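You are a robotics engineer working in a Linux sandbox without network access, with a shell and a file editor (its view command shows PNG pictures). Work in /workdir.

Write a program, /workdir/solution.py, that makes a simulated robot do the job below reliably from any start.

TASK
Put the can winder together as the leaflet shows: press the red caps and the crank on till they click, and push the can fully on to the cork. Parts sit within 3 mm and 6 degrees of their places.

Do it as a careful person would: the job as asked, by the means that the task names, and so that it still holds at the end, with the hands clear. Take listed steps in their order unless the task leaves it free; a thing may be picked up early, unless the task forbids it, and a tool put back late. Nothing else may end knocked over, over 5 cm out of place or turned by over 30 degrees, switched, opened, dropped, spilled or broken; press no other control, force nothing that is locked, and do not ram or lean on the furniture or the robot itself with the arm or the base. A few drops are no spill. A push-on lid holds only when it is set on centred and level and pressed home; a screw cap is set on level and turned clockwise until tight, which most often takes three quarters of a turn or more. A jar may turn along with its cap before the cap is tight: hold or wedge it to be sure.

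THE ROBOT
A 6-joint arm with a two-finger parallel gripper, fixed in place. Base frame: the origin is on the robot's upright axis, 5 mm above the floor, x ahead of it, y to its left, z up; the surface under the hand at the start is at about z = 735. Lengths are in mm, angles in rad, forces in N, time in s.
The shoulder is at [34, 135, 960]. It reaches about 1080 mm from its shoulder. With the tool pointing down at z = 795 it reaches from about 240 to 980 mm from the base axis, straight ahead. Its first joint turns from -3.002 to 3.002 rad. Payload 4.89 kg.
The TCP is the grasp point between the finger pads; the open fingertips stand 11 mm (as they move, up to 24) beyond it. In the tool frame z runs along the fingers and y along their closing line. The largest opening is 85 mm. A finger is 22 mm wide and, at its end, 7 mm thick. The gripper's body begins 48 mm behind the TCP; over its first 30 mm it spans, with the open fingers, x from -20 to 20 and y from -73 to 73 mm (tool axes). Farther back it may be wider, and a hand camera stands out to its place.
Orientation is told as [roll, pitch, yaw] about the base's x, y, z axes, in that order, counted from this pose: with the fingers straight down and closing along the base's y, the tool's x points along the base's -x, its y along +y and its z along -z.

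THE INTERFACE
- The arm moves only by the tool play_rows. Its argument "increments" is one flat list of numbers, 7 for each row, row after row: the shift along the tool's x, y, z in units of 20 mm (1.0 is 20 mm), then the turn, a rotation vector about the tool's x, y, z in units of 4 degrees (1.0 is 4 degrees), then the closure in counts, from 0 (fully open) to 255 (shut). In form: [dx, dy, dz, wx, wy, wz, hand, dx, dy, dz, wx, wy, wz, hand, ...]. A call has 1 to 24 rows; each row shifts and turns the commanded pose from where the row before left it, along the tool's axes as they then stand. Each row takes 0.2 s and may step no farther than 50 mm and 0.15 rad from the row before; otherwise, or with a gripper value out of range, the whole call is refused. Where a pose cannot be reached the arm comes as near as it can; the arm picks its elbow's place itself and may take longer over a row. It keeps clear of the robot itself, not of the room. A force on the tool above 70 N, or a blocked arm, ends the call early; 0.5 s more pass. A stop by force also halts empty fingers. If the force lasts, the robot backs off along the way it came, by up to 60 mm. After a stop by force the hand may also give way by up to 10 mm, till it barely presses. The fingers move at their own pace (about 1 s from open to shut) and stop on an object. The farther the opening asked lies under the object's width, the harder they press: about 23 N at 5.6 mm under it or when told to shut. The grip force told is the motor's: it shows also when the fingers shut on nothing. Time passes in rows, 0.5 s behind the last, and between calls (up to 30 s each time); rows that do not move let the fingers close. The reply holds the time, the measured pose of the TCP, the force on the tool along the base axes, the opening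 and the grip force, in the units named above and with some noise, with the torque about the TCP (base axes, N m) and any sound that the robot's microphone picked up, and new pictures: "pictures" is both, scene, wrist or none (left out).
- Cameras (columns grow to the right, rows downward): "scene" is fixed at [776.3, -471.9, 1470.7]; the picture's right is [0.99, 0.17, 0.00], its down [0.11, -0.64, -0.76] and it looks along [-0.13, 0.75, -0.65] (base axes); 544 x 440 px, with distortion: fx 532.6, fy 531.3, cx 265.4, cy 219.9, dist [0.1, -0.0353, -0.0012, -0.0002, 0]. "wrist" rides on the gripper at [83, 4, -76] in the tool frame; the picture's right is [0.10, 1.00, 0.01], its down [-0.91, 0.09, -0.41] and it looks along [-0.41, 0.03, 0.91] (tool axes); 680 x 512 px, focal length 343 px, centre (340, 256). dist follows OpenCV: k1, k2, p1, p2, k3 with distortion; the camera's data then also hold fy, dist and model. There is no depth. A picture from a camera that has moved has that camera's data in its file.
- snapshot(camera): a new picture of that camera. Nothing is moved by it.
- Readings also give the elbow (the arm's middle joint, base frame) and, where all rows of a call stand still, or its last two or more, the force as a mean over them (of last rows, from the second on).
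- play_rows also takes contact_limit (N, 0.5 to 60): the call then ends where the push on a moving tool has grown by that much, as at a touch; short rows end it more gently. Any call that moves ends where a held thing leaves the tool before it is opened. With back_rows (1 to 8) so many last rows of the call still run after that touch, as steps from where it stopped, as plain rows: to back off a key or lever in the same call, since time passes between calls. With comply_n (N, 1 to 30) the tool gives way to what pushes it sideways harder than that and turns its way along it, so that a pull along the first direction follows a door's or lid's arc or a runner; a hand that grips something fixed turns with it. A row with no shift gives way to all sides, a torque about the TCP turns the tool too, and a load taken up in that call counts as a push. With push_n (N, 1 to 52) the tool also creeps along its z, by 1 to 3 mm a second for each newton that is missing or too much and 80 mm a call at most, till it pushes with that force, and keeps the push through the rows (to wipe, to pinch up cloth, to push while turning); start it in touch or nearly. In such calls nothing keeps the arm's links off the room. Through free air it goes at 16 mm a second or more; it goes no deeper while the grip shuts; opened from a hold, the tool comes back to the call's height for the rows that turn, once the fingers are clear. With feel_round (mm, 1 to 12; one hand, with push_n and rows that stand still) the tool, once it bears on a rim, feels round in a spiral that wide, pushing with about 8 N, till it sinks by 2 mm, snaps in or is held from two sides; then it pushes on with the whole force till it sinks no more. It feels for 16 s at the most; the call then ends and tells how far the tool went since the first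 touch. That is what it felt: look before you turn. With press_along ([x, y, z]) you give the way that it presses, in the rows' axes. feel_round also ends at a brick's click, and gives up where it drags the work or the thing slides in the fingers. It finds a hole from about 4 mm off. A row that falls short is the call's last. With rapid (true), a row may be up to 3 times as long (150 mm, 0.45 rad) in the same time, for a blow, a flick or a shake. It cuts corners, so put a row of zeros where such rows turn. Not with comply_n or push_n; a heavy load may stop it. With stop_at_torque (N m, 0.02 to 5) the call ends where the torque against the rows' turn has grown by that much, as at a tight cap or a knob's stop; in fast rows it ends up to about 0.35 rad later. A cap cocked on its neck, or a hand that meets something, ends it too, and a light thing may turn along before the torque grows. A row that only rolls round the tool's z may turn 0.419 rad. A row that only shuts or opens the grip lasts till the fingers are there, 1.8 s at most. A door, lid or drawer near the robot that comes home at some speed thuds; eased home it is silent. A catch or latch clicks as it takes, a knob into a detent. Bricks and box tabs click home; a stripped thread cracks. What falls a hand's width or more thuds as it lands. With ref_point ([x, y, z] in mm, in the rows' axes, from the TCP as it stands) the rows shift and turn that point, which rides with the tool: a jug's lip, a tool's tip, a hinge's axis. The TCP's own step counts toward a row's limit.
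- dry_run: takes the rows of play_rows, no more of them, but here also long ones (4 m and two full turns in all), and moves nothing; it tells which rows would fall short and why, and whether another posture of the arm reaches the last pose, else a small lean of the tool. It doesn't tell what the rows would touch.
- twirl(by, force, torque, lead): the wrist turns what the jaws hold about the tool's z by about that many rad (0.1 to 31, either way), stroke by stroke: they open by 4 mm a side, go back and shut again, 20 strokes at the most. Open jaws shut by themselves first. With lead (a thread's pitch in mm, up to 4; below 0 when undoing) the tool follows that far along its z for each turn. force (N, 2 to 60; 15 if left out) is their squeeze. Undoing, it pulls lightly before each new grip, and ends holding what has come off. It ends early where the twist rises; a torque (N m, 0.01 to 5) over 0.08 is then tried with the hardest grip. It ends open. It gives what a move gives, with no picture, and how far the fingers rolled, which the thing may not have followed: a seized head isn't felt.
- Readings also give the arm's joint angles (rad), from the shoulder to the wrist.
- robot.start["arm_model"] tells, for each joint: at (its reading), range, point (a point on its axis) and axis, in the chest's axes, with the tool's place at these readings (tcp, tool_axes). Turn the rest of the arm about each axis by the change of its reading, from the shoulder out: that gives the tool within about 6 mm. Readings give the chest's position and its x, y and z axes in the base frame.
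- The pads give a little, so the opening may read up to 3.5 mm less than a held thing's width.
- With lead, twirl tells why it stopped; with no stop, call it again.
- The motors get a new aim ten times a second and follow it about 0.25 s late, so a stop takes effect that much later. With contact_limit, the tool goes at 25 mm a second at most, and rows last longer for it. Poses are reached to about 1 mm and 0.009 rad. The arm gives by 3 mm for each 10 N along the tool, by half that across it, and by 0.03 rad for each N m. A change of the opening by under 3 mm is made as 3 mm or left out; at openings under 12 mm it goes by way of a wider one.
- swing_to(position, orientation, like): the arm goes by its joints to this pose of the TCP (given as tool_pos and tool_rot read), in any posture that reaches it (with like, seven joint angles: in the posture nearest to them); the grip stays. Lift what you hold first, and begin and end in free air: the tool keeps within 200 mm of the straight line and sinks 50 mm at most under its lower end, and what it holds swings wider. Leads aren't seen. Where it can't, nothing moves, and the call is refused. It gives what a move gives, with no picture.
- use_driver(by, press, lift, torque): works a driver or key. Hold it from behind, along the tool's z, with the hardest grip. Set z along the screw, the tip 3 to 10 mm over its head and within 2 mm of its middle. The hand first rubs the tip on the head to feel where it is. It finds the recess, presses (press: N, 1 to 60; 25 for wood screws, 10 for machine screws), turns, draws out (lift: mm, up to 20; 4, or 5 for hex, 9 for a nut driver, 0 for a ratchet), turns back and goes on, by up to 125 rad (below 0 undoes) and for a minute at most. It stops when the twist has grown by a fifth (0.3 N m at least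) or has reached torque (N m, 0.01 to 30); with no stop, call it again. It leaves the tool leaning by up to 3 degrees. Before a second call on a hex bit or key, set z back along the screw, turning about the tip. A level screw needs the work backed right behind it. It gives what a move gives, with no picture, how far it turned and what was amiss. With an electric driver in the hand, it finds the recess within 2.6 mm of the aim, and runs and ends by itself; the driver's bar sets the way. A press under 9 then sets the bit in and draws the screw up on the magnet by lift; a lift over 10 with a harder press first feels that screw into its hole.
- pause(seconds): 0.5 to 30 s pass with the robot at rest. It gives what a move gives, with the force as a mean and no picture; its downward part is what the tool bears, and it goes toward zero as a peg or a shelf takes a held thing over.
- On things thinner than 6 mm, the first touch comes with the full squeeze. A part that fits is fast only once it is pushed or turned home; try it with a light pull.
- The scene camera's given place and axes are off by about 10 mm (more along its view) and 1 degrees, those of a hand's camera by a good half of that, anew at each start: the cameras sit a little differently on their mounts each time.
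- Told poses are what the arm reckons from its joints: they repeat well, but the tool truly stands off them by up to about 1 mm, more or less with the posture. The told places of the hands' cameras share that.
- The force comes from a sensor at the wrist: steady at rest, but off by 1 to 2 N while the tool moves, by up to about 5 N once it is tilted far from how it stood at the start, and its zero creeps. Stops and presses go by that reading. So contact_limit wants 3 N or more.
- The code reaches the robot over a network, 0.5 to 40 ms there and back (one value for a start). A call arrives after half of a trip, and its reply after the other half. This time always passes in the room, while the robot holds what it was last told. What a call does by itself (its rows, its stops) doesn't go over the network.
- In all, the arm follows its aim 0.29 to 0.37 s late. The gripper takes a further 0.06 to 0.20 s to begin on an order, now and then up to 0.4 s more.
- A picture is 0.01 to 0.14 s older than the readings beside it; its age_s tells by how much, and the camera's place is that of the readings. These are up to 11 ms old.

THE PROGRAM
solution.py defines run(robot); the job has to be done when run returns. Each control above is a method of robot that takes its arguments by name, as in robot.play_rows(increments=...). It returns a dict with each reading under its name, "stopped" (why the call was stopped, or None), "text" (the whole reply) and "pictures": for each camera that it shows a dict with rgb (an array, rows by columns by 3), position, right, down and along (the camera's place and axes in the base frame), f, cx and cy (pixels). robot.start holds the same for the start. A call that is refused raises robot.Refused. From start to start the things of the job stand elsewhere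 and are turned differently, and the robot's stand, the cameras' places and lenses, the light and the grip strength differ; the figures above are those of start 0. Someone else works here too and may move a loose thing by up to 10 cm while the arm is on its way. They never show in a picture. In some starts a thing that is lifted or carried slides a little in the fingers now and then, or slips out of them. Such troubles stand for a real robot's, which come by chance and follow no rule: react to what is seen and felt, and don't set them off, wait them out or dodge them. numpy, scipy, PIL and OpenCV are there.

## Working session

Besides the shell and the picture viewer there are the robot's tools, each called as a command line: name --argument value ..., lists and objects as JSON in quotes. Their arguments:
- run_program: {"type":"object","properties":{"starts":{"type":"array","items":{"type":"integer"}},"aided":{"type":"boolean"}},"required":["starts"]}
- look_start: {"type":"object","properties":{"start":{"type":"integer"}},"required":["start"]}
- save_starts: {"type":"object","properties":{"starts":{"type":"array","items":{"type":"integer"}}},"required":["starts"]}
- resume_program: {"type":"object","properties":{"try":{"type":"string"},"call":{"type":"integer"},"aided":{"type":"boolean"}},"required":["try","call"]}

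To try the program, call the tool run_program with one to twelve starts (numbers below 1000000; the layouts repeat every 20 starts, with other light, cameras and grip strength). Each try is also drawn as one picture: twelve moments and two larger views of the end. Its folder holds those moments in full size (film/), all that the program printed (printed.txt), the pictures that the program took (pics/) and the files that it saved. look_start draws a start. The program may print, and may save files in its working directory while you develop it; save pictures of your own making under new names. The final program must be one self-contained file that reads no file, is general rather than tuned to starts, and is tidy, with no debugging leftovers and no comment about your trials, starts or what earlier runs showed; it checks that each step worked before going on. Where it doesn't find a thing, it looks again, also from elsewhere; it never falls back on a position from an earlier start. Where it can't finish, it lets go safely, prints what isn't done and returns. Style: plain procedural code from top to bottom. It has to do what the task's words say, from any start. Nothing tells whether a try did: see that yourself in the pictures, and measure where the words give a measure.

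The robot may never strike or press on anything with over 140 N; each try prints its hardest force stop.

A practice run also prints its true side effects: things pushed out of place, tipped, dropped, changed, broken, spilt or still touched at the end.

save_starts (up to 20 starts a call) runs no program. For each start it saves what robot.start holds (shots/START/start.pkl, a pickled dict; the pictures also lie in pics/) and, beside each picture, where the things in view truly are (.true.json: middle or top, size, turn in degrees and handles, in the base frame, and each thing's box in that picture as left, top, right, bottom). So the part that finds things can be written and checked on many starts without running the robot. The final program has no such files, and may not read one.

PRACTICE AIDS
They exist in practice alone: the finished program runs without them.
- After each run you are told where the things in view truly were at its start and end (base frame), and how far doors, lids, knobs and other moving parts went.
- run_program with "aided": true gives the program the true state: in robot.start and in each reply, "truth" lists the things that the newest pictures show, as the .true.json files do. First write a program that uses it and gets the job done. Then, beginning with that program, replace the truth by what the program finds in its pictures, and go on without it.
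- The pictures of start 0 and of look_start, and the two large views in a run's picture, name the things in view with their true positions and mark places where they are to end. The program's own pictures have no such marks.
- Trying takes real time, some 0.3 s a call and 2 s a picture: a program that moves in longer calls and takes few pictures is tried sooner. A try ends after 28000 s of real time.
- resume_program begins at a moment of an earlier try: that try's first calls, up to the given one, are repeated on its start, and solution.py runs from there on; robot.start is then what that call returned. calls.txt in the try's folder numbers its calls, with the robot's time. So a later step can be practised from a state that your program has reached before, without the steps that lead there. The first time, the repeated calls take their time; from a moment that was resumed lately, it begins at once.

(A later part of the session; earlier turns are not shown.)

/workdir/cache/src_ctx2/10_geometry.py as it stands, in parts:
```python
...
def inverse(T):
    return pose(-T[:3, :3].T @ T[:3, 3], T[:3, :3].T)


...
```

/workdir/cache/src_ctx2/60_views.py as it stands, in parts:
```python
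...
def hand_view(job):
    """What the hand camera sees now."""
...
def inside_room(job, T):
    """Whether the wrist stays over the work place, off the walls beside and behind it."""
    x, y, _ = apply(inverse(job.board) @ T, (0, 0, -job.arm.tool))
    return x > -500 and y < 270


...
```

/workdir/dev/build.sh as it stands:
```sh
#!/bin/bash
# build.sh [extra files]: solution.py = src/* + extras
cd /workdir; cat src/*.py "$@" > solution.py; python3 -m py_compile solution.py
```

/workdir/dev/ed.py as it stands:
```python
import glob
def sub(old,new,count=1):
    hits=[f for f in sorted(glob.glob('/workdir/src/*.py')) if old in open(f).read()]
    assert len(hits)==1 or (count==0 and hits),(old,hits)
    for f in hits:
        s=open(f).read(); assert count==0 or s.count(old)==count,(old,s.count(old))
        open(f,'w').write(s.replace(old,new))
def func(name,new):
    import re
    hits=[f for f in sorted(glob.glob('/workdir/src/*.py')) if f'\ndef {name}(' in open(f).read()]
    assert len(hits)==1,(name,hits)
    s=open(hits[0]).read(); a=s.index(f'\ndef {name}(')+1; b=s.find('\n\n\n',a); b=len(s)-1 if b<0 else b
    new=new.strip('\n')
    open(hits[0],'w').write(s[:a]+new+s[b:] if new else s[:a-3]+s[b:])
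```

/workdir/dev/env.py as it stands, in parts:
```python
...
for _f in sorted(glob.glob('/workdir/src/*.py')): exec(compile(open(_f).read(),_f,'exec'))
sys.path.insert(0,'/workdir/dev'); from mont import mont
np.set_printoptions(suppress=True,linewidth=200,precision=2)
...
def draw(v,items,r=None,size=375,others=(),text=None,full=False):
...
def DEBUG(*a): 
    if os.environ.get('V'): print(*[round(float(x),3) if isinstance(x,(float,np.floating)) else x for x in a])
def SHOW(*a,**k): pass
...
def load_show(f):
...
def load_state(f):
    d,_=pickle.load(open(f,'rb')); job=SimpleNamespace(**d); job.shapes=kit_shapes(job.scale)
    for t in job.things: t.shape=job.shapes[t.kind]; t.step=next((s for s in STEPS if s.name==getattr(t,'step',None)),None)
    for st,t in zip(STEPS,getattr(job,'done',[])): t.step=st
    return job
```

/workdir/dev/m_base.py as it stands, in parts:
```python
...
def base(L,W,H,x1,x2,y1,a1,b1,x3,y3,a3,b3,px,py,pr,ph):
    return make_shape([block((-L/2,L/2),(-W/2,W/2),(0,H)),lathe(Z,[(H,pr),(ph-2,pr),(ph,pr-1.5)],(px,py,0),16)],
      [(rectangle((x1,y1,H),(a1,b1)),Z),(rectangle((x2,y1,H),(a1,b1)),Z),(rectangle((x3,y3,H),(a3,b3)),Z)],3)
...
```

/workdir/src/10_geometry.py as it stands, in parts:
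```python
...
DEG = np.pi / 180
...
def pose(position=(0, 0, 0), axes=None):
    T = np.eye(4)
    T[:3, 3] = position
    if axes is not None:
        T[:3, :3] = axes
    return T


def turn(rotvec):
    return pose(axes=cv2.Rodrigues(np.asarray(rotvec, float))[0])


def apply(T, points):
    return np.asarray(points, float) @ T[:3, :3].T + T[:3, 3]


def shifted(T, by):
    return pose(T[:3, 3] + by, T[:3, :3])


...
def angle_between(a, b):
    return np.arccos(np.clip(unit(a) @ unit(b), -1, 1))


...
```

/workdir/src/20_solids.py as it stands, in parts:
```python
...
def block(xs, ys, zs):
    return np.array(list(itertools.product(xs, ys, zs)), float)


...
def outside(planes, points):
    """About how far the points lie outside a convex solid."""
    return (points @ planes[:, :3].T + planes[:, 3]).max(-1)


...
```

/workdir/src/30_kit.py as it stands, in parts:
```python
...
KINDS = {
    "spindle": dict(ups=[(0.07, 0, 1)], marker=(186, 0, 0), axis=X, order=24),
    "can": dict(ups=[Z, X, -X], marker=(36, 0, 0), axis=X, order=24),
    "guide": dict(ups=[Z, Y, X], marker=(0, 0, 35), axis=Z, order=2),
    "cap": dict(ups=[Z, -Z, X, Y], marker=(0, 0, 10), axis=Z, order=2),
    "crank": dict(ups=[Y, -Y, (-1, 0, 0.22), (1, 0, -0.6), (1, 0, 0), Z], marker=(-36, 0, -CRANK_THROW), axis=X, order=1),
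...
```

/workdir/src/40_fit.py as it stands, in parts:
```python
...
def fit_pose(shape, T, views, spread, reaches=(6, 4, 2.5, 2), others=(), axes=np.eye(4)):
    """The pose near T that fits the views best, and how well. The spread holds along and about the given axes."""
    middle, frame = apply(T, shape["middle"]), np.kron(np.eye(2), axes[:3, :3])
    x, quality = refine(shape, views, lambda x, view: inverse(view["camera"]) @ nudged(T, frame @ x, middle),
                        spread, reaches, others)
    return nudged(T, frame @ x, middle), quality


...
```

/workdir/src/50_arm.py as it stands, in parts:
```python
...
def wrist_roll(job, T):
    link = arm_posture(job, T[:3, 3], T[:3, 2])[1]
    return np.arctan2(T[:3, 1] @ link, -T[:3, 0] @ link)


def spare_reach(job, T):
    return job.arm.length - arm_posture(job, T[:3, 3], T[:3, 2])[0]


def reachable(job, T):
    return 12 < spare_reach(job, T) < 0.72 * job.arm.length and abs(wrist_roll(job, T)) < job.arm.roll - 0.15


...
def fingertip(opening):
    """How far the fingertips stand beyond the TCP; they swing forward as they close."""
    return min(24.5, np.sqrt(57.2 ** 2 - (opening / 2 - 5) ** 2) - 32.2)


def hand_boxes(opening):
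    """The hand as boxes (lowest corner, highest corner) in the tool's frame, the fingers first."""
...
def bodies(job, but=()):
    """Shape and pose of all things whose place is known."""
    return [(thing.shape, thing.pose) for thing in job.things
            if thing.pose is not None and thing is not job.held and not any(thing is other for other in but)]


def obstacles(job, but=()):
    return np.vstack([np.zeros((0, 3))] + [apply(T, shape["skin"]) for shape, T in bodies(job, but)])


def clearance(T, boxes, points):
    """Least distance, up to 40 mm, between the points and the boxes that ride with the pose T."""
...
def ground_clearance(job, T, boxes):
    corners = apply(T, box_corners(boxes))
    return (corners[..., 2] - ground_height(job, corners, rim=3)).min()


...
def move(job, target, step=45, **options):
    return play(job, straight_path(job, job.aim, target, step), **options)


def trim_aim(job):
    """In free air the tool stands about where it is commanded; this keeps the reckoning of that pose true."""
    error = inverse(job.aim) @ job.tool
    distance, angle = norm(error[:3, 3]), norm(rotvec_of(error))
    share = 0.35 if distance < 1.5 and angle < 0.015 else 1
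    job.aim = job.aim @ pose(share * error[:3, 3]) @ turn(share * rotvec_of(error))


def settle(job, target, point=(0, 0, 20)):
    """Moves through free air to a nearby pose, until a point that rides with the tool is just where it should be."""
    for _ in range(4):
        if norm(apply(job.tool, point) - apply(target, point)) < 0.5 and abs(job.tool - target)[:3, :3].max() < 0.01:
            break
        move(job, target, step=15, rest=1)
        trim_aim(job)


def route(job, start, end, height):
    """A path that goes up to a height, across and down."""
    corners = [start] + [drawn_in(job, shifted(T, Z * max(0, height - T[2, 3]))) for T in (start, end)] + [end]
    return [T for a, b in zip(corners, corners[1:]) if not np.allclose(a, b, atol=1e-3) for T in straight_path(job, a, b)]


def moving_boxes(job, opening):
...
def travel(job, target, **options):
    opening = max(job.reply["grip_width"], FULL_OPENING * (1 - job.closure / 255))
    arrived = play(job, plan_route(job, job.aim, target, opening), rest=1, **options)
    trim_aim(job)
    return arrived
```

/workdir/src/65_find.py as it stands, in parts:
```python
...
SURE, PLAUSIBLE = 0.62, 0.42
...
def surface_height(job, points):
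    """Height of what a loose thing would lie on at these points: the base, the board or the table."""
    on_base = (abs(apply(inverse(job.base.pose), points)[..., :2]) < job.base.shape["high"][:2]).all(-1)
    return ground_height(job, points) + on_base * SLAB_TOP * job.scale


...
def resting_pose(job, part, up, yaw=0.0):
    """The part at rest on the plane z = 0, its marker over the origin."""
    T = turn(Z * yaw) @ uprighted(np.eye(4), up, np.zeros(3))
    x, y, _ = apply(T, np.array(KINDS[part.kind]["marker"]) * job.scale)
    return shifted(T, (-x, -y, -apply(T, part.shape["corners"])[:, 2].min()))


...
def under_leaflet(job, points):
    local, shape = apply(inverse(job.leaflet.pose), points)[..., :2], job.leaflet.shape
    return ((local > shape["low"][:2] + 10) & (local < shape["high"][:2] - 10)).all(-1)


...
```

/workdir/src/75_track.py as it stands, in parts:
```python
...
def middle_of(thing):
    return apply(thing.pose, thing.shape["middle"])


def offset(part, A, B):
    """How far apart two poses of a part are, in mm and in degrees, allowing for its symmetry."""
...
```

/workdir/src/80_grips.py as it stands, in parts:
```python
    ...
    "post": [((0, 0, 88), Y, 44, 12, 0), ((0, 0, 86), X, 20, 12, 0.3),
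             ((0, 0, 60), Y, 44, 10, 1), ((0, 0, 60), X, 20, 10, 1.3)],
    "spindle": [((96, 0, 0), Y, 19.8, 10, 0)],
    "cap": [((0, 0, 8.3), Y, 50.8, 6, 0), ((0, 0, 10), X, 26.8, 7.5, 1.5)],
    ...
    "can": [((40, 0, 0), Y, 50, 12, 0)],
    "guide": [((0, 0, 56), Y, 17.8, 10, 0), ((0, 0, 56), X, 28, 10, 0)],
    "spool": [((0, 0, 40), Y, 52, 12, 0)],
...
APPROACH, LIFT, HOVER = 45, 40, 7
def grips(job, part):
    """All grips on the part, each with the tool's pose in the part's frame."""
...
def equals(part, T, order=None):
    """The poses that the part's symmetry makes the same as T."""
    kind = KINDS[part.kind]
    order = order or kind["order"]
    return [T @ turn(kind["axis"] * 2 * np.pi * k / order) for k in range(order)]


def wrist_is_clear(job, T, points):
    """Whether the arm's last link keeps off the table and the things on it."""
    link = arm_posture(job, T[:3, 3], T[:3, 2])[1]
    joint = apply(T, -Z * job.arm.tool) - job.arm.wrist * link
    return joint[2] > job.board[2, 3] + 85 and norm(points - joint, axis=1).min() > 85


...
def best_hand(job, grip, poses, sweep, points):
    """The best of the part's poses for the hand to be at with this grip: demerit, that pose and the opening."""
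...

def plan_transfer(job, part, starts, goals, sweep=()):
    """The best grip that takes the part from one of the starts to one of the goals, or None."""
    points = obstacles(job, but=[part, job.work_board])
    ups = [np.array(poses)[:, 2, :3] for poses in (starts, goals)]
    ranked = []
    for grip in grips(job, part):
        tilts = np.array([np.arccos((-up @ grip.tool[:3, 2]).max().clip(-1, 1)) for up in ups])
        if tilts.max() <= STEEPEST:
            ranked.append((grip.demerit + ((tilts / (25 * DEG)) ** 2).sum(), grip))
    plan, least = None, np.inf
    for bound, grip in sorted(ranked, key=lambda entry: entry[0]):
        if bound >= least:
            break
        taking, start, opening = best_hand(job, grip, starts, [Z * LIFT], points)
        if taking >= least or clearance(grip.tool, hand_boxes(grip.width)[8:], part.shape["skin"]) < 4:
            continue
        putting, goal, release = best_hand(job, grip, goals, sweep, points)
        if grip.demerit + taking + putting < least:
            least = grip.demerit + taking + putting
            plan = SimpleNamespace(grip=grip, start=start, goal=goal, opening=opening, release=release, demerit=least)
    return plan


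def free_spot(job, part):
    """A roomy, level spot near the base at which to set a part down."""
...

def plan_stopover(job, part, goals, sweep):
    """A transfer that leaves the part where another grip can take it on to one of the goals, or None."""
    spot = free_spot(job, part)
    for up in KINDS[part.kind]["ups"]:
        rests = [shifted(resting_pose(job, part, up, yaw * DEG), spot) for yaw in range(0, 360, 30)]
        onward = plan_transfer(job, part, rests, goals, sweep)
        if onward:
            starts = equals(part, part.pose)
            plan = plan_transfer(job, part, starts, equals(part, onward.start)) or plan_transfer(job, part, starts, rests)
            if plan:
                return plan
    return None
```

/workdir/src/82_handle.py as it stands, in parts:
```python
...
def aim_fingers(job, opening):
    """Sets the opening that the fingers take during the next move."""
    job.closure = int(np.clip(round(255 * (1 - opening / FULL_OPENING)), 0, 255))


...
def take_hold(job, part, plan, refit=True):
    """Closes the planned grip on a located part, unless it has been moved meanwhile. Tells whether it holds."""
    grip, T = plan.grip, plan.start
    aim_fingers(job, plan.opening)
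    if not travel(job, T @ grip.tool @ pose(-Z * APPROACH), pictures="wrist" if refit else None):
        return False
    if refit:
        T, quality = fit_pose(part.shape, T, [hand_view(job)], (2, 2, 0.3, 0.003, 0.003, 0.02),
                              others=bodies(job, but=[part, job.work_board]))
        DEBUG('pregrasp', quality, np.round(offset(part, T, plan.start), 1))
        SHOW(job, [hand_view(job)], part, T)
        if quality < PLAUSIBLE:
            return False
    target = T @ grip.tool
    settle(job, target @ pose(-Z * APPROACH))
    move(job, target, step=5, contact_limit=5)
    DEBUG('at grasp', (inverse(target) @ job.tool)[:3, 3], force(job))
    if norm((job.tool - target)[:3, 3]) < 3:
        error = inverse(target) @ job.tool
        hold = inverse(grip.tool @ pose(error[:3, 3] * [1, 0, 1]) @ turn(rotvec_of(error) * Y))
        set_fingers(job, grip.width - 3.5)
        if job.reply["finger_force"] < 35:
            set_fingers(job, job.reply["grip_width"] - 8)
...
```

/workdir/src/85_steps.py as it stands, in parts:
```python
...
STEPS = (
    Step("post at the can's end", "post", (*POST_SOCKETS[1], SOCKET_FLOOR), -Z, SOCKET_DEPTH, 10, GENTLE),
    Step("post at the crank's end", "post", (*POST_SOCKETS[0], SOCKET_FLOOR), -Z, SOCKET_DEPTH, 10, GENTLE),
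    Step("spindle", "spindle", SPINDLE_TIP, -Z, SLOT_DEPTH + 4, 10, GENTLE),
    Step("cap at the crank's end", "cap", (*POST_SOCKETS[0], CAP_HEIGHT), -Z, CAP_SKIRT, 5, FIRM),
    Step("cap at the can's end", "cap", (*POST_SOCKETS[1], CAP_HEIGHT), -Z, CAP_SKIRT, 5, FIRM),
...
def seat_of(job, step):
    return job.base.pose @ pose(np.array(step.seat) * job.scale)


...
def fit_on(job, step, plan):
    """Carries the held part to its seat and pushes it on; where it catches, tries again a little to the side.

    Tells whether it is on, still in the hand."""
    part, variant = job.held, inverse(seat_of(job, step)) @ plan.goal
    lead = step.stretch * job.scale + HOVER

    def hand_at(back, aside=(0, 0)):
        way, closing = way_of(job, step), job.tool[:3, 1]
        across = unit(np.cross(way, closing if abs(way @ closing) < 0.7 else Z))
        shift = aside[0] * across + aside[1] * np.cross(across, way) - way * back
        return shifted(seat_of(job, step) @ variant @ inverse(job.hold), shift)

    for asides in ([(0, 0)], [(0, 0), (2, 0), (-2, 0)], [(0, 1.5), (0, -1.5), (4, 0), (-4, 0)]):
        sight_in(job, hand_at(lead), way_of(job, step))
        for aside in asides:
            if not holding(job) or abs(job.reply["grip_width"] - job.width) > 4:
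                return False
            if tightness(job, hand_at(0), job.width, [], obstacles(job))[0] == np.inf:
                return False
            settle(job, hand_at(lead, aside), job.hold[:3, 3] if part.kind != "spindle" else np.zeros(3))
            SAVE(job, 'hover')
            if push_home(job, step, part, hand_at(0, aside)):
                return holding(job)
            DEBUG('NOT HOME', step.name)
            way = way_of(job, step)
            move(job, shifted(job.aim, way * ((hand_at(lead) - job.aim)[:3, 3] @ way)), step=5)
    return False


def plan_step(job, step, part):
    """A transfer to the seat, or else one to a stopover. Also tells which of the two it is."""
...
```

```bash
cd /workdir && cat > /tmp/e1.py <<'E'
import sys; sys.path.insert(0,'/workdir/dev')
from ed import *
func('settle','''
def settle(job, target, point=(0, 0, 20)):
    """Moves to a nearby pose, until a point that rides with the tool is just where it should be.

    Tells whether the way was free; at a touch it goes back."""
    start = job.aim
    for _ in range(4):
        if norm(apply(job.tool, point) - apply(target, point)) < 0.5 and abs(job.tool - target)[:3, :3].max() < 0.01:
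            break
        if not move(job, target, step=5, rest=1, contact_limit=6):
            move(job, start, step=10, rest=1)
            return False
        trim_aim(job)
    return True
''')
sub('''            settle(job, hand_at(lead, aside), job.hold[:3, 3] if part.kind != "spindle" else np.zeros(3))
''','''            if not settle(job, hand_at(lead, aside), job.hold[:3, 3] * (part.kind != "spindle")):
                DEBUG('TOUCHED')
                break
''')
func('plan_stopover','''
def plan_stopover(job, part, goals, sweep):
    """A transfer to a free spot from which the fewest further grips take the part to one of the goals, or None."""
    spot, starts = free_spot(job, part), equals(part, part.pose)
    untried = {k: [shifted(resting_pose(job, part, up, yaw * DEG), spot) for yaw in range(0, 360, 30)]
               for k, up in enumerate(KINDS[part.kind]["ups"])}
    stages = [(goals, sweep)]
    for stage in stages:
        for k, rests in list(untried.items()):
            onward = plan_transfer(job, part, rests, *stage)
            if onward:
                plan = plan_transfer(job, part, starts, [onward.start]) or plan_transfer(job, part, starts, rests)
                DEBUG('stopover', k, len(stages), onward.demerit, plan and plan.demerit)
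                if plan:
                    return plan
                stages.append((untried.pop(k), ()))
    return None
''')
E
python3 /tmp/e1.py; ls runs/018_start16 | grep -E "pkl" | tail -5;  ls runs/018_start38 | grep pkl | tail -4; cat > /tmp/p1.py <<'E'
import sys; sys.path.insert(0,'/workdir/dev')
import os; os.environ['V']='1'
from env import *
for f,k in((glob.glob('/workdir/runs/018_start16/d*@141.pkl')[0],3),(glob.glob('/workdir/runs/018_start38/d*@38.pkl')[0],0)):
    job,V,p,T,tr=load_show(f); p.pose=T
    step=next(s for s in STEPS if all(t.step is not s for t in job.things))
    t0=time.time(); plan,direct=plan_step(job,step,p)
    print(step.name,inverse(job.board)@T,direct,plan and plan.demerit,time.time()-t0)
    if plan:
        tl=lambda T:angle_between(-(T@plan.grip.tool)[:3,2],Z)/DEG
        print(tl(plan.start),tl(plan.goal),plan.grip.width)
    else:
        pts=obstacles(job,but=[p,job.work_board]); import collections; C=collections.Counter()
        for g in grips(job,p):
            for S in equals(p,T):
                W=S@g.tool
                if -W[2,2]>0.5: C[(ground_clearance(job,W,hand_boxes(g.width)[:4])>1 and ground_clearance(job,W,hand_boxes(g.width)[4:])>5,reachable(job,W),inside_room(job,W),wrist_is_clear(job,W,pts),clearance(W,hand_boxes(g.width+8),pts)>1.5)]+=1
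        for k,v in sorted(C.items()): print(np.array(k,int),v)
        print(inverse(job.board)@job.leaflet.pose)
E
python3 /tmp/p1.py
```

```text
state_69_inspected.pkl
state_79_hover.pkl
state_90_attempt.pkl
state_90_inspected.pkl
state_9_attempt.pkl
state_25_hover.pkl
state_36_attempt.pkl
state_36_inspected.pkl
state_9_attempt.pkl
stopover 0 1 4.754 None
stopover 2 2 11.956 None
stopover 3 3 9.666 16.22
cap at the can's end [[  -0.97   -0.24    0.   -136.51]
 [  -0.24    0.97    0.     19.13]
 [  -0.      0.     -1.     15.92]
 [   0.      0.      0.      1.  ]] False 16.220007903053993 6.546386957168579
29.999995980226313 60.00000000015616 24.98057830906448
stopover 0 1 1.44 None
stopover 1 2 10.013 None
stopover 2 3 8.096 None
stopover 3 4 9.78 None
post at the crank's end [[  0.     0.94   0.35 243.64]
 [ -0.    -0.35   0.94 190.36]
 [  1.    -0.     0.     0.88]
 [  0.     0.     0.     1.  ]] False None 4.041061639785767
[0 0 0 0 0] 24
[0 0 0 0 1] 44
[0 0 0 1 0] 4
[0 0 0 1 1] 120
[0 0 1 0 0] 22
[0 0 1 1 0] 4
[0 1 1 0 0] 46
[0 1 1 1 0] 96
[1 0 0 0 0] 36
[1 0 0 0 1] 56
[1 0 0 1 0] 16
[1 0 0 1 1] 20
[1 0 1 0 0] 8
[1 0 1 1 0] 16
[1 1 1 0 0] 4
[1 1 1 1 0] 124
[[  1.    -0.     0.    -0.23]
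 [  0.     1.     0.   155.52]
 [ -0.    -0.     1.    -4.37]
 [  0.     0.     0.     1.  ]]
```

```bash
cd /workdir && cat > /tmp/p1.py <<'E'
import sys; sys.path.insert(0,'/workdir/dev')
import os; os.environ['V']='1'
from env import *
job,V,p,T,tr=load_show(glob.glob('/workdir/runs/018_start38/d*@38.pkl')[0]); p.pose=T
print(apply(inverse(job.board),[job.arm.origin,(0,0,0)]),job.arm, middle_of(p))
pts=obstacles(job,but=[p,job.work_board])
for z in (20,60,88):
  for y in (Y,-Y):
    for a in range(-45,46,15):
        G=pose(np.array((0,0,z))*job.scale,np.c_[np.cross(y,-X),y,-X])@turn(Y*a*DEG)@pose(Z*(6-fingertip(43)))
        W=T@G
        print(z,y[1],a,(inverse(job.board)@W)[:3,2],'spare %.0f roll %.1f'%(spare_reach(job,W),wrist_roll(job,W)),apply(inverse(job.board)@W,(0,0,-job.arm.tool)).round(),wrist_is_clear(job,W,pts),'%.0f'%clearance(W,hand_boxes(51),pts))
ims=[draw(v,[(p.shape,T),(job.leaflet.shape,job.leaflet.pose)],size=600,full=True) for v in V[:2]]
cv2.imwrite('/workdir/view/a.png',np.hstack(ims))
E
python3 /tmp/p1.py; ls runs/018_start38 runs/018_start38/film | head -70 | tr '\n' ' '
```

```text
[[-146.17 -553.53  220.69]
 [-144.63 -613.51 -739.31]] namespace(origin=array([ 60.,   0., 960.]), length=np.float64(817.0978207759129), offset=np.float64(134.00739), wrist=np.float64(100.00442000000002), tool=np.float64(241.9985), roll=3.05433) [ 840.78 -427.95  740.19]
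20 1.0 -45 [-0.25 -0.66 -0.71] spare -144 roll 3.0 [315. 379. 184.] False 22
20 1.0 -30 [-0.18 -0.47 -0.87] spare -75 roll 2.9 [296. 329. 225.] False 0
20 1.0 -15 [-0.09 -0.24 -0.97] spare -3 roll 2.9 [274. 271. 251.] True 0
20 1.0 0 [-0.  0. -1.] spare 68 roll 2.9 [250. 208. 259.] True 0
20 1.0 15 [ 0.09  0.24 -0.97] spare 133 roll 2.9 [227. 145. 251.] True 0
20 1.0 30 [ 0.18  0.47 -0.87] spare 185 roll 2.9 [205.  87. 225.] True 0
20 1.0 45 [ 0.25  0.66 -0.71] spare 217 roll 2.9 [186.  37. 184.] False 0
20 -1.0 -45 [ 0.25  0.66 -0.71] spare 217 roll -0.3 [186.  37. 184.] False 0
20 -1.0 -30 [ 0.18  0.47 -0.87] spare 185 roll -0.3 [205.  87. 225.] True 0
20 -1.0 -15 [ 0.09  0.24 -0.97] spare 133 roll -0.3 [227. 145. 251.] True 0
20 -1.0 0 [-0.  0. -1.] spare 68 roll -0.3 [250. 208. 259.] True 0
20 -1.0 15 [-0.09 -0.24 -0.97] spare -3 roll -0.2 [274. 271. 251.] True 0
20 -1.0 30 [-0.18 -0.47 -0.87] spare -75 roll -0.2 [296. 329. 225.] False 0
20 -1.0 45 [-0.25 -0.66 -0.71] spare -144 roll -0.2 [315. 379. 184.] False 16
60 1.0 -45 [-0.25 -0.66 -0.71] spare -182 roll 3.0 [328. 415. 184.] True 40
60 1.0 -30 [-0.18 -0.47 -0.87] spare -113 roll 2.9 [309. 364. 225.] False 31
60 1.0 -15 [-0.09 -0.24 -0.97] spare -41 roll 2.9 [287. 306. 251.] False 0
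60 1.0 0 [-0.  0. -1.] spare 30 roll 2.9 [264. 244. 259.] True 0
60 1.0 15 [ 0.09  0.24 -0.97] spare 95 roll 2.9 [240. 181. 251.] True 0
60 1.0 30 [ 0.18  0.47 -0.87] spare 147 roll 2.9 [218. 123. 225.] True 0
60 1.0 45 [ 0.25  0.66 -0.71] spare 179 roll 2.9 [199.  72. 184.] False 0
60 -1.0 -45 [ 0.25  0.66 -0.71] spare 179 roll -0.2 [199.  72. 184.] False 0
60 -1.0 -30 [ 0.18  0.47 -0.87] spare 147 roll -0.3 [218. 123. 225.] True 0
60 -1.0 -15 [ 0.09  0.24 -0.97] spare 95 roll -0.3 [240. 181. 251.] True 0
60 -1.0 0 [-0.  0. -1.] spare 30 roll -0.3 [264. 244. 259.] True 0
60 -1.0 15 [-0.09 -0.24 -0.97] spare -41 roll -0.2 [287. 306. 251.] False 0
60 -1.0 30 [-0.18 -0.47 -0.87] spare -113 roll -0.2 [309. 364. 225.] False 16
60 -1.0 45 [-0.25 -0.66 -0.71] spare -182 roll -0.2 [328. 415. 184.] True 21
88 1.0 -45 [-0.25 -0.66 -0.71] spare -208 roll 3.0 [338. 439. 184.] True 40
88 1.0 -30 [-0.18 -0.47 -0.87] spare -140 roll 2.9 [319. 389. 225.] False 40
88 1.0 -15 [-0.09 -0.24 -0.97] spare -68 roll 2.9 [297. 331. 251.] False 0
88 1.0 0 [-0.  0. -1.] spare 3 roll 2.9 [273. 268. 259.] True 0
88 1.0 15 [ 0.09  0.24 -0.97] spare 68 roll 2.9 [249. 206. 251.] True 0
88 1.0 30 [ 0.18  0.47 -0.87] spare 120 roll 2.9 [227. 147. 225.] True 0
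88 1.0 45 [ 0.25  0.66 -0.71] spare 152 roll 2.9 [208.  97. 184.] False 0
88 -1.0 -45 [ 0.25  0.66 -0.71] spare 152 roll -0.2 [208.  97. 184.] False 0
88 -1.0 -30 [ 0.18  0.47 -0.87] spare 120 roll -0.3 [227. 147. 225.] True 0
88 -1.0 -15 [ 0.09  0.24 -0.97] spare 68 roll -0.3 [249. 206. 251.] True 0
88 -1.0 0 [-0.  0. -1.] spare 3 roll -0.3 [273. 268. 259.] True 0
88 -1.0 15 [-0.09 -0.24 -0.97] spare -68 roll -0.2 [297. 331. 251.] False 0
88 -1.0 30 [-0.18 -0.47 -0.87] spare -140 roll -0.2 [319. 389. 225.] False 18
88 -1.0 45 [-0.25 -0.66 -0.71] spare -208 roll -0.2 [338. 439. 184.] True 33
runs/018_start38: calls.txt d001_post@11.pkl d002_post@13.pkl d006_post@36.pkl d008_post@38.pkl film film.png h003_post@21.pkl log.txt pics printed.txt replies.txt s000_post@11.jpg s001_post@11.jpg s002_post@13.jpg s003_post@21.jpg s004_post@36.jpg s005_post@36.jpg s006_post@36.jpg s007_post@38.jpg s008_post@38.jpg solution.py state_25_hover.pkl state_36_attempt.pkl state_36_inspected.pkl state_9_attempt.pkl  runs/018_start38/film: 00_0s.png 01_5s.png 02_17s.png 03_24s.png 04_49s.png 05_64s.png 06_74s.png 07_86s.png 08_91s.png 09_96s.png 10_110s.png 11_110s.png 
```

View /workdir/view/a.png

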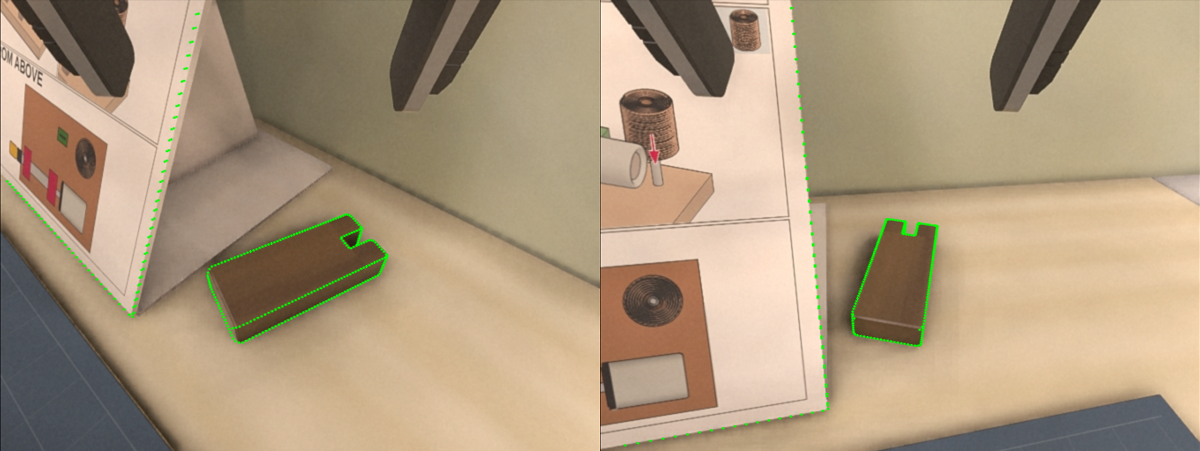

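```bash
cd /workdir && cat > /tmp/e1.py <<'E'
import sys; sys.path.insert(0,'/workdir/dev')
from ed import *
sub('''def plan_transfer(job, part, starts, goals, sweep=()):
    """The best grip that takes the part from one of the starts to one of the goals, or None."""
''','''def plan_transfer(job, part, starts, goals, sweep=(), skews=((0, 0, 0),)):
    """The best grip that takes the part from one of the starts to one of the goals, or None.

    The hand may come to the part turned by one of the skews, which the part follows as the fingers close."""
''')
sub('''        taking, start, opening = best_hand(job, grip, starts, [Z * LIFT], points)
''','''        tips = grip.tool @ pose(Z * fingertip(grip.width))
        skewed = [T @ tips @ turn(skew) @ inverse(tips) for T in starts for skew in skews]
        taking, start, opening = best_hand(job, grip, skewed, [Z * LIFT], points)
''')
sub('''                plan = plan_transfer(job, part, starts, [onward.start]) or plan_transfer(job, part, starts, rests)
                DEBUG('stopover', k, len(stages), onward.demerit, plan and plan.demerit)
                if plan:
                    return plan
                stages.append((untried.pop(k), ()))
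    return None
''','''                plan = plan_transfer(job, part, starts, [onward.start]) or plan_transfer(job, part, starts, rests)
                DEBUG('stopover', k, len(stages), onward.demerit, plan and plan.demerit)
                if plan:
                    return plan
                stages.append((untried.pop(k), ()))
    rests = [T for poses, _ in stages[1:] for T in poses]
    for lean, twist in ((7, 0), (7, 12), (14, 20)) if rests else ():
        skews = np.unique(block((-lean, 0, lean), (0,), (-twist, 0, twist)), axis=0) * DEG
        plan = plan_transfer(job, part, starts, rests, skews=skews)
        DEBUG('SKEWED', lean, twist, plan and plan.demerit)
        if plan:
            return plan
    return None
''')
sub('''    if refit:
        T, quality = fit_pose(part.shape, T, [hand_view(job)], (2, 2, 0.3, 0.003, 0.003, 0.02),
                              others=bodies(job, but=[part, job.work_board]))
        DEBUG('pregrasp', quality, np.round(offset(part, T, plan.start), 1))
        SHOW(job, [hand_view(job)], part, T)
        if quality < PLAUSIBLE:
            return False
    target = T @ grip.tool
''','''    if refit:
        T, quality = fit_pose(part.shape, part.pose, [hand_view(job)], (2, 2, 0.3, 0.003, 0.003, 0.02),
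                              others=bodies(job, but=[part, job.work_board]))
        DEBUG('pregrasp', quality, np.round(offset(part, T, part.pose), 1))
        SHOW(job, [hand_view(job)], part, T)
        if quality < PLAUSIBLE:
            return False
        target = T @ inverse(part.pose) @ target
''')
sub('''    grip, T = plan.grip, plan.start
    aim_fingers(job, plan.opening)
    if not travel(job, T @ grip.tool @ pose(-Z * APPROACH), pictures''','''    grip, target = plan.grip, plan.start @ plan.grip.tool
    aim_fingers(job, plan.opening)
    if not travel(job, target @ pose(-Z * APPROACH), pictures''')
sub('''             ((0, 0, 60), Y, 44, 10, 1), ((0, 0, 60), X, 20, 10, 1.3)],
    "spindle": [((96, 0, 0), Y, 19.8, 10, 0)],''','''             ((0, 0, 60), Y, 44, 10, 1), ((0, 0, 60), X, 20, 10, 1.3), ((0, 0, 20), Y, 44, 10, 3)],
    "spindle": [((96, 0, 0), Y, 19.8, 10, 0), ((66, 0, 0), Y, 19.8, 10, 3), ((175, 0, 0), Y, 43, 12, 12)],''')
sub('''    "guide": [((0, 0, 56), Y, 17.8, 10, 0), ((0, 0, 56), X, 28, 10, 0)],''','''    "guide": [((0, 0, 56), Y, 17.8, 10, 0), ((0, 0, 56), X, 28, 10, 0),
              ((0, 0, 18), Y, 17.8, 10, 3), ((0, 0, 18), X, 28, 10, 3)],''')
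E
python3 /tmp/e1.py; cat > /tmp/p1.py <<'E'
import sys; sys.path.insert(0,'/workdir/dev')
import os; os.environ['V']='1'
from env import *
for f,k in((glob.glob('/workdir/runs/018_start16/d*@141.pkl')[0],3),(glob.glob('/workdir/runs/018_start38/d*@38.pkl')[0],0)):
    job,V,p,T,tr=load_show(f); p.pose=T
    step=next(s for s in STEPS if all(t.step is not s for t in job.things))
    t0=time.time(); plan,direct=plan_step(job,step,p)
    print(step.name,direct,plan and plan.demerit,time.time()-t0)
    if plan:
        tl=lambda T:angle_between(-(T@plan.grip.tool)[:3,2],Z)/DEG
        print(tl(plan.start),tl(plan.goal),plan.grip.width,offset(p,T,plan.start),plan.grip.tool[:3,3])
E
python3 /tmp/p1.py
```

```text
stopover 0 1 4.754 None
stopover 2 2 11.956 None
stopover 3 3 9.666 16.22
cap at the can's end False 16.220007903053993 6.4512598514556885
29.999995980226327 60.00000000015616 24.98057830906448 (np.float64(1.9759254850517589e-13), np.float64(1.3385569941908628e-15)) [  0.    12.25 -11.9 ]
stopover 0 1 1.44 None
stopover 1 2 10.013 None
stopover 2 3 8.096 None
stopover 3 4 9.78 None
SKEWED 7 0 5.338
post at the crank's end False 5.337909049923994 5.695427179336548
10.245471764842705 7.50000000096047 41.66233979706121 (np.float64(0.8831293109519023), np.float64(7.0)) [19.6   0.   80.74]
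```

```bash
cd /workdir && dev/build.sh dev/x_debug.py && cat > dev/t_drop.py <<'E'
from env import *
import random
F=sorted(glob.glob('/workdir/runs/01[78]*/state_*_attempt.pkl'))
def case(seed):
    rng=np.random.default_rng(seed)
    while True:
        job=load_state(F[rng.integers(len(F))]); job.held=None
        step=next((s for s in STEPS if all(t.step is not s for t in job.things)),None)
        P=[t for t in job.things if step and t.kind==step.kind and not t.step and t.pose is not None]
        if P: break
    p=P[0]; a,b=middle_of(p),apply(seat_of(job,step),p.shape['middle'])
    while True:
        c=a+(b-a)*rng.uniform(0,1)+np.r_[rng.normal(0,40,2),0]; c[2]=surface_height(job,c)
        ups=KINDS[p.kind]['ups']; w={'post':[1,8,2,0.2],'guide':[1,6,3],'crank':[3,3,3,2,1,.2],'cap':[3,3,1,.2],'can':[8,1,1]}.get(p.kind,[1]*len(ups)); k=rng.choice(len(ups),p=np.array(w)/sum(w))
        T=resting_pose(job,p,ups[k],rng.uniform(0,7)); T=shifted(T,c-apply(T,p.shape['middle'])*[1,1,0])
        pts=apply(T,p.shape['skin'])+Z*0.3
        if under_leaflet(job,pts).any(): continue
        if not any((outside(pl,apply(inverse(B),pts))<0).any() for sh,B in bodies(job,but=[p]) for pl in sh['planes']): break
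    p.pose=T
    return job,step,p,k
def one(seed):
    job,step,p,k=case(seed); t0=time.time()
    plan,direct=plan_step(job,step,p)
    r=f"{seed} {p.kind} up{k} {'NONE' if not plan else 'direct' if direct else 'stop'} {plan and round(plan.demerit)} {apply(inverse(job.base.pose),middle_of(p)).round()} {time.time()-t0:.0f}s"
    print(r,flush=True)
if __name__=='__main__':
    for s in (range(int(sys.argv[1]),int(sys.argv[2])) if len(sys.argv)==3 else map(int,sys.argv[1].split(','))): one(s)
E
cd dev; nohup python3 t_drop.py 0 200 > /tmp/drop.txt 2>&1 &
```

```text
(no output)
```

run_program --starts '[2,4,11,13,14,16,38]' --aided true

```text
start 2: the program ran to its end; ended at 565 s after 223 calls; force stops 0; side effects: none; picture: runs/019_start2/film.png
truly, at the start (base frame, mm): slotted post middle [788.0, 218.0, 807.0], turned -128.0 degrees; slotted post middle [460.0, 312.0, 807.0], turned -147.0 degrees; winder spindle middle [271.0, 528.0, 779.0], turned -132.0 degrees; edged can middle [652.0, 189.0, 779.0], turned 48.0 degrees; twine spool middle [670.0, 324.0, 784.0], turned 167.0 degrees; green twine guide middle [763.0, 172.0, 800.0], turned 24.0 degrees; red post cap middle [308.0, 566.0, 763.0], turned -152.0 degrees; red post cap middle [347.0, 376.0, 759.0], turned -99.0 degrees; crank middle [411.0, 609.0, 766.0], turned 62.0 degrees; winder base middle [540.0, 417.0, 794.0], turned -42.0 degrees; blue work board middle [526.0, 417.0, 765.0], turned -42.0 degrees
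truly, at the end (base frame, mm): slotted post middle [444.0, 451.0, 819.0], turned 138.0 degrees; slotted post middle [509.0, 392.0, 819.0], turned 138.0 degrees; winder spindle middle [497.0, 402.0, 858.0], turned 48.0 degrees; edged can middle [580.0, 242.0, 790.0], turned 126.0 degrees; twine spool middle [670.0, 324.0, 784.0], turned 167.0 degrees; green twine guide middle [763.0, 172.0, 800.0], turned 24.0 degrees; red post cap middle [444.0, 451.0, 872.0], turned 138.0 degrees; red post cap middle [509.0, 392.0, 872.0], turned 138.0 degrees; crank middle [410.0, 481.0, 836.0], turned -131.0 degrees; can winder leaflet middle [697.0, 605.0, 878.0], turned -42.0 degrees; winder base middle [540.0, 417.0, 794.0], turned -42.0 degrees; blue work board middle [526.0, 417.0, 765.0], turned -42.0 degrees
Not done: can; twine guide; spool

start 4: the program ran to its end; ended at 590 s after 281 calls; force stops 0; side effects: none; picture: runs/019_start4/film.png
truly, at the start (base frame, mm): slotted post middle [620.0, -373.0, 796.0], turned 127.0 degrees; slotted post middle [508.0, -284.0, 796.0], turned -5.0 degrees; winder spindle middle [519.0, 130.0, 769.0], turned -177.0 degrees; edged can middle [548.0, -358.0, 769.0], turned 3.0 degrees; twine spool middle [618.0, -305.0, 774.0], turned 88.0 degrees; green twine guide middle [613.0, -425.0, 789.0], turned -139.0 degrees; red post cap middle [689.0, 197.0, 753.0], turned -95.0 degrees; red post cap middle [697.0, 279.0, 750.0], turned -41.0 degrees; crank middle [636.0, 96.0, 756.0], turned 11.0 degrees; winder base middle [626.0, -127.0, 783.0], turned -87.0 degrees; blue work board middle [616.0, -118.0, 755.0], turned -87.0 degrees; can winder leaflet middle [864.0, -120.0, 869.0], turned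 -87.0 degrees
truly, at the end (base frame, mm): slotted post middle [584.0, -38.0, 807.0], turned 93.0 degrees; slotted post middle [588.0, -124.0, 807.0], turned -87.0 degrees; winder spindle middle [587.0, -108.0, 844.0], turned 3.0 degrees; edged can middle [591.0, -183.0, 844.0], turned 8.0 degrees; twine spool middle [670.0, -197.0, 802.0], turned 81.0 degrees; green twine guide middle [671.0, -134.0, 800.0], turned -87.0 degrees; red post cap middle [584.0, -38.0, 858.0], turned 93.0 degrees; red post cap middle [588.0, -124.0, 858.0], turned -87.0 degrees; crank middle [582.0, 5.0, 823.0], turned -147.0 degrees; winder base middle [626.0, -127.0, 783.0], turned -87.0 degrees; blue work board middle [616.0, -118.0, 755.0], turned -87.0 degrees; can winder leaflet middle [864.0, -120.0, 869.0], turned -87.0 degrees
The can winder is assembled.

start 11: the program ran to its end; ended at 581 s after 273 calls; force stops 0; side effects: none; picture: runs/019_start11/film.png
truly, at the start (base frame, mm): slotted post middle [525.0, 151.0, 757.0], turned 52.0 degrees; slotted post middle [831.0, 109.0, 808.0], turned 140.0 degrees; winder spindle middle [324.0, 507.0, 780.0], turned -134.0 degrees; edged can middle [689.0, 159.0, 780.0], turned 46.0 degrees; twine spool middle [768.0, 328.0, 785.0], turned 33.0 degrees; green twine guide middle [796.0, 148.0, 801.0], turned -76.0 degrees; red post cap middle [347.0, 636.0, 764.0], turned -5.0 degrees; red post cap middle [463.0, 677.0, 764.0], turned 10.0 degrees; crank middle [464.0, 556.0, 767.0], turned 41.0 degrees; winder base middle [586.0, 388.0, 795.0], turned -44.0 degrees; blue work board middle [572.0, 388.0, 766.0], turned -44.0 degrees
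truly, at the end (base frame, mm): slotted post middle [492.0, 426.0, 820.0], turned 136.0 degrees; slotted post middle [555.0, 364.0, 820.0], turned 136.0 degrees; winder spindle middle [544.0, 376.0, 858.0], turned 46.0 degrees; edged can middle [599.0, 321.0, 858.0], turned 51.0 degrees; twine spool middle [666.0, 366.0, 814.0], turned 16.0 degrees; green twine guide middle [624.0, 414.0, 812.0], turned -44.0 degrees; red post cap middle [555.0, 364.0, 872.0], turned -44.0 degrees; red post cap middle [492.0, 426.0, 872.0], turned -45.0 degrees; crank middle [460.0, 457.0, 836.0], turned 42.0 degrees; winder base middle [586.0, 388.0, 795.0], turned -44.0 degrees; blue work board middle [572.0, 388.0, 766.0], turned -44.0 degrees; can winder leaflet middle [750.0, 570.0, 880.0], turned -44.0 degrees
The can winder is assembled.

start 13: the program ran to its end; ended at 645 s after 299 calls; force stops 0; side effects: none; picture: runs/019_start13/film.png
truly, at the start (base frame, mm): slotted post middle [921.0, -46.0, 799.0], turned 75.0 degrees; slotted post middle [606.0, 1.0, 747.0], turned -94.0 degrees; winder spindle middle [427.0, 366.0, 771.0], turned -138.0 degrees; edged can middle [778.0, -9.0, 771.0], turned 42.0 degrees; twine spool middle [830.0, 112.0, 776.0], turned -119.0 degrees; green twine guide middle [862.0, -70.0, 792.0], turned -18.0 degrees; red post cap middle [464.0, 499.0, 754.0], turned -80.0 degrees; red post cap middle [614.0, 492.0, 754.0], turned -21.0 degrees; crank middle [552.0, 434.0, 758.0], turned 177.0 degrees; winder base middle [687.0, 230.0, 786.0], turned -48.0 degrees; blue work board middle [673.0, 231.0, 756.0], turned -48.0 degrees
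truly, at the end (base frame, mm): slotted post middle [654.0, 208.0, 811.0], turned -48.0 degrees; slotted post middle [593.0, 274.0, 811.0], turned -48.0 degrees; winder spindle middle [642.0, 220.0, 851.0], turned 42.0 degrees; edged can middle [696.0, 161.0, 851.0], turned -138.0 degrees; twine spool middle [767.0, 203.0, 806.0], turned -136.0 degrees; green twine guide middle [728.0, 254.0, 804.0], turned -48.0 degrees; red post cap middle [593.0, 274.0, 865.0], turned 132.0 degrees; red post cap middle [654.0, 208.0, 864.0], turned -48.0 degrees; crank middle [562.0, 308.0, 828.0], turned 39.0 degrees; winder base middle [687.0, 230.0, 786.0], turned -48.0 degrees; blue work board middle [673.0, 231.0, 756.0], turned -48.0 degrees; can winder leaflet middle [861.0, 403.0, 870.0], turned -48.0 degrees
The can winder is assembled.

start 14: the program ran to its end; ended at 652 s after 298 calls; force stops 0; side effects: none; picture: runs/019_start14/film.png
truly, at the start (base frame, mm): slotted post middle [724.0, 16.0, 809.0], turned 114.0 degrees; slotted post middle [616.0, -50.0, 809.0], turned 91.0 degrees; winder spindle middle [495.0, 584.0, 781.0], turned -138.0 degrees; edged can middle [557.0, 84.0, 781.0], turned 8.0 degrees; twine spool middle [672.0, 162.0, 786.0], turned 17.0 degrees; green twine guide middle [635.0, -15.0, 801.0], turned 153.0 degrees; red post cap middle [571.0, 691.0, 764.0], turned 154.0 degrees; red post cap middle [543.0, 608.0, 764.0], turned 31.0 degrees; crank middle [635.0, 559.0, 768.0], turned -57.0 degrees
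truly, at the end (base frame, mm): slotted post middle [585.0, 324.0, 821.0], turned -84.0 degrees; slotted post middle [575.0, 413.0, 821.0], turned -83.0 degrees; winder spindle middle [583.0, 340.0, 860.0], turned 7.0 degrees; edged can middle [592.0, 261.0, 860.0], turned -176.0 degrees; twine spool middle [675.0, 254.0, 815.0], turned -77.0 degrees; green twine guide middle [672.0, 318.0, 813.0], turned 96.0 degrees; red post cap middle [585.0, 324.0, 874.0], turned -83.0 degrees; red post cap middle [575.0, 413.0, 874.0], turned 97.0 degrees; crank middle [569.0, 457.0, 837.0], turned -4.0 degrees; winder base middle [625.0, 323.0, 796.0], turned -84.0 degrees; blue work board middle [614.0, 332.0, 766.0], turned -84.0 degrees; can winder leaflet middle [867.0, 360.0, 879.0], turned -84.0 degrees
The can winder is assembled.

start 16: the program ran to its end; ended at 657 s after 311 calls; force stops 0; side effects: none; picture: runs/019_start16/film.png
truly, at the start (base frame, mm): slotted post middle [831.0, 8.0, 798.0], turned 121.0 degrees; slotted post middle [1029.0, 113.0, 798.0], turned -59.0 degrees; winder spindle middle [490.0, 419.0, 771.0], turned -137.0 degrees; edged can middle [824.0, 74.0, 771.0], turned 43.0 degrees; twine spool middle [833.0, 175.0, 776.0], turned -30.0 degrees; green twine guide middle [907.0, 50.0, 791.0], turned -143.0 degrees; red post cap middle [549.0, 561.0, 756.0], turned 54.0 degrees; red post cap middle [653.0, 579.0, 753.0], turned 179.0 degrees; crank middle [602.0, 478.0, 759.0], turned 177.0 degrees; winder base middle [735.0, 296.0, 786.0], turned -47.0 degrees; blue work board middle [722.0, 296.0, 758.0], turned -47.0 degrees
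truly, at the end (base frame, mm): slotted post middle [705.0, 274.0, 809.0], turned 133.0 degrees; slotted post middle [647.0, 335.0, 809.0], turned -47.0 degrees; winder spindle middle [694.0, 285.0, 846.0], turned 43.0 degrees; edged can middle [744.0, 231.0, 846.0], turned -142.0 degrees; twine spool middle [811.0, 272.0, 804.0], turned 38.0 degrees; green twine guide middle [772.0, 319.0, 802.0], turned -47.0 degrees; red post cap middle [647.0, 335.0, 859.0], turned -47.0 degrees; red post cap middle [705.0, 274.0, 859.0], turned 133.0 degrees; crank middle [618.0, 366.0, 825.0], turned -131.0 degrees; winder base middle [735.0, 296.0, 786.0], turned -47.0 degrees; blue work board middle [722.0, 297.0, 758.0], turned -47.0 degrees; can winder leaflet middle [907.0, 471.0, 872.0], turned -47.0 degrees
The can winder is assembled.

start 38: the program ran to its end; ended at 685 s after 318 calls; force stops 0; side effects: none; picture: runs/019_start38/film.png
truly, at the start (base frame, mm): slotted post middle [372.0, -292.0, 741.0], turned -139.0 degrees; slotted post middle [842.0, -428.0, 741.0], turned 8.0 degrees; winder spindle middle [531.0, 94.0, 763.0], turned 179.0 degrees; edged can middle [525.0, -394.0, 763.0], turned -1.0 degrees; twine spool middle [621.0, -354.0, 768.0], turned 45.0 degrees; green twine guide middle [589.0, -474.0, 783.0], turned -78.0 degrees; red post cap middle [487.0, -99.0, 748.0], turned -115.0 degrees; red post cap middle [610.0, 191.0, 748.0], turned -77.0 degrees; crank middle [651.0, 37.0, 751.0], turned -10.0 degrees; winder base middle [620.0, -170.0, 778.0], turned -91.0 degrees; blue work board middle [610.0, -160.0, 750.0], turned -91.0 degrees; can winder leaflet middle [862.0, -166.0, 864.0], turned -91.0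 degrees
truly, at the end (base frame, mm): slotted post middle [582.0, -164.0, 802.0], turned -92.0 degrees; slotted post middle [585.0, -78.0, 802.0], turned -91.0 degrees; winder spindle middle [582.0, -148.0, 839.0], turned -2.0 degrees; edged can middle [580.0, -223.0, 839.0], turned 173.0 degrees; twine spool middle [659.0, -242.0, 797.0], turned 35.0 degrees; green twine guide middle [664.0, -181.0, 795.0], turned -92.0 degrees; red post cap middle [585.0, -78.0, 852.0], turned -92.0 degrees; red post cap middle [582.0, -164.0, 852.0], turned -92.0 degrees; crank middle [586.0, -35.0, 818.0], turned -21.0 degrees; winder base middle [620.0, -170.0, 778.0], turned -91.0 degrees; blue work board middle [611.0, -160.0, 750.0], turned -91.0 degrees; can winder leaflet middle [862.0, -166.0, 864.0], turned -91.0 degrees
The can winder is assembled.
```

```bash
cd /workdir && python3 dev/brief.py 019; wc -l /tmp/drop.txt; grep NONE /tmp/drop.txt; awk '{print $2,$4}' /tmp/drop.txt | sort | uniq -c | tr '\n' ';'; tail -12 runs/019_start2/log.txt | cut -c1-160
```

```text
019_start2 |pos |pos |spi |cap 24Ns |cap 16Ns |cra 2Ns |can LOSTcan@180 WIDE@184 loc@196:.0 loc@198:.35 loc@200:.34 WIDE@200 loc@218:.0 loc@220:.29 loc@222:.33 
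     pos -1,0,0 pos 0,0,0 spi -1,0,1 cap 0,0,1 cap -1,0,1 cra -1,-1,1 can 179,-54,-78 gui 320,-77,-11 spo 84,-23,-29 >> Not done: can; twine guide; spool
019_start4 |pos |pos |spi |cap 32Ns |cap 19Ns |cra 2Ns |can 6N TU@209 |gui |spo |Non 
     pos 0,0,0 pos -1,0,0 spi -1,0,0 cap -1,0,1 cap 0,0,1 cra -1,0,0 can -1,0,0 gui 0,1,1 spo 1,1,1 >> OK
019_start11 |pos |pos |spi |cap 29Ns |cap 30Ns |cra 2Ns |can 7N TU@206 |gui |spo |Non 
     pos 0,0,0 pos -1,0,0 spi -1,1,0 cap -1,0,1 cap 0,0,1 cra -1,0,0 can 0,0,0 gui -1,0,0 spo -1,-1,0 >> OK
019_start13 |pos LOSTpos@22 stop@28 |pos h@78(0,0d,q0.57) |spi |cap h@124(3,0d) 44Ns |cap 31Ns |cra 3Ns |can 5N TU@231 |gui |spo |Non 
     pos -1,1,0 pos -1,0,0 spi -2,0,1 cap -1,0,1 cap -1,1,0 cra -2,0,0 can -1,0,1 gui 0,0,1 spo -1,-1,1 >> OK
019_start14 |pos |pos |spi |cap 20Ns |cap 33Ns |cra 2Ns TU@172 |can 5N TU@227 |gui |spo |Non 
     pos -1,0,-1 pos -1,0,-1 spi -1,0,0 cap -1,0,0 cap -1,0,0 cra 0,-1,-1 can 0,0,0 gui 0,0,-1 spo 0,0,-1 >> OK
019_start16 |pos |pos |spi |cap h@101(3,0d) 45Ns |cap 46Ns |cra 6Ns TU@189 |can 7N TU@238 TU@250 |gui |spo |Non 
     pos 0,0,0 pos 0,0,0 spi 0,0,0 cap 0,0,1 cap 0,0,1 cra -1,0,1 can -1,-1,0 gui -1,0,0 spo 0,0,0 >> OK
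019_start38 |pos |pos SKEWED7@36 stop@36 ROUTEsho@36 ROUTEsho@45 h@47(2,1d) |spi |cap 33Ns |cap 32N PRESScap@166 41Ns |cra 3Ns |can 6N TU@250 |gui |spo |Non 
     pos 0,0,0 pos -1,0,0 spi -1,-1,1 cap -1,0,1 cap 0,0,1 cra -2,0,1 can -1,-1,1 gui 0,1,1 spo 0,1,1 >> OK
61 /tmp/drop.txt
21 spool up1 NONE None [96.  2. 54.] 228s
      2 can direct;      2 can stop;      8 cap direct;     11 cap stop;      2 crank direct;      4 crank stop;      8 guide stop;     12 post direct;      5 spindle direct;      1 spool NONE;      4 spool direct;      2 spool stop;[198] search can 27 [0.34 0.26 0.26 0.25 0.21] [0.34 0.34 0.35 0.25 0.19]
[198] locate can 2 0.35 [ 81.4 179.8]
[200] search can 15 [0.27 0.08 0.06 0.05 0.05] [0.34]
[200] locate can 2 0.34 [ 9.6 31.8]
[200] WIDE
[216] search can 42 [0.55 0.53 0.46 0.32 0.29] [0.53 0.53 0.58 0.31 0.35]
[218] search can 2 [0.12 0.  ] []
[218] locate can 2 0.0 False
[220] search can 10 [0.29 0.07 0.   0.   0.  ] [0.29]
[220] locate can 2 0.29 [3.2 0.5]
[222] search can 27 [0.32 0.27 0.27 0.26 0.24] [0.32 0.3  0.33 0.33 0.33]
[222] locate can 2 0.33 [10.   6.8]
```

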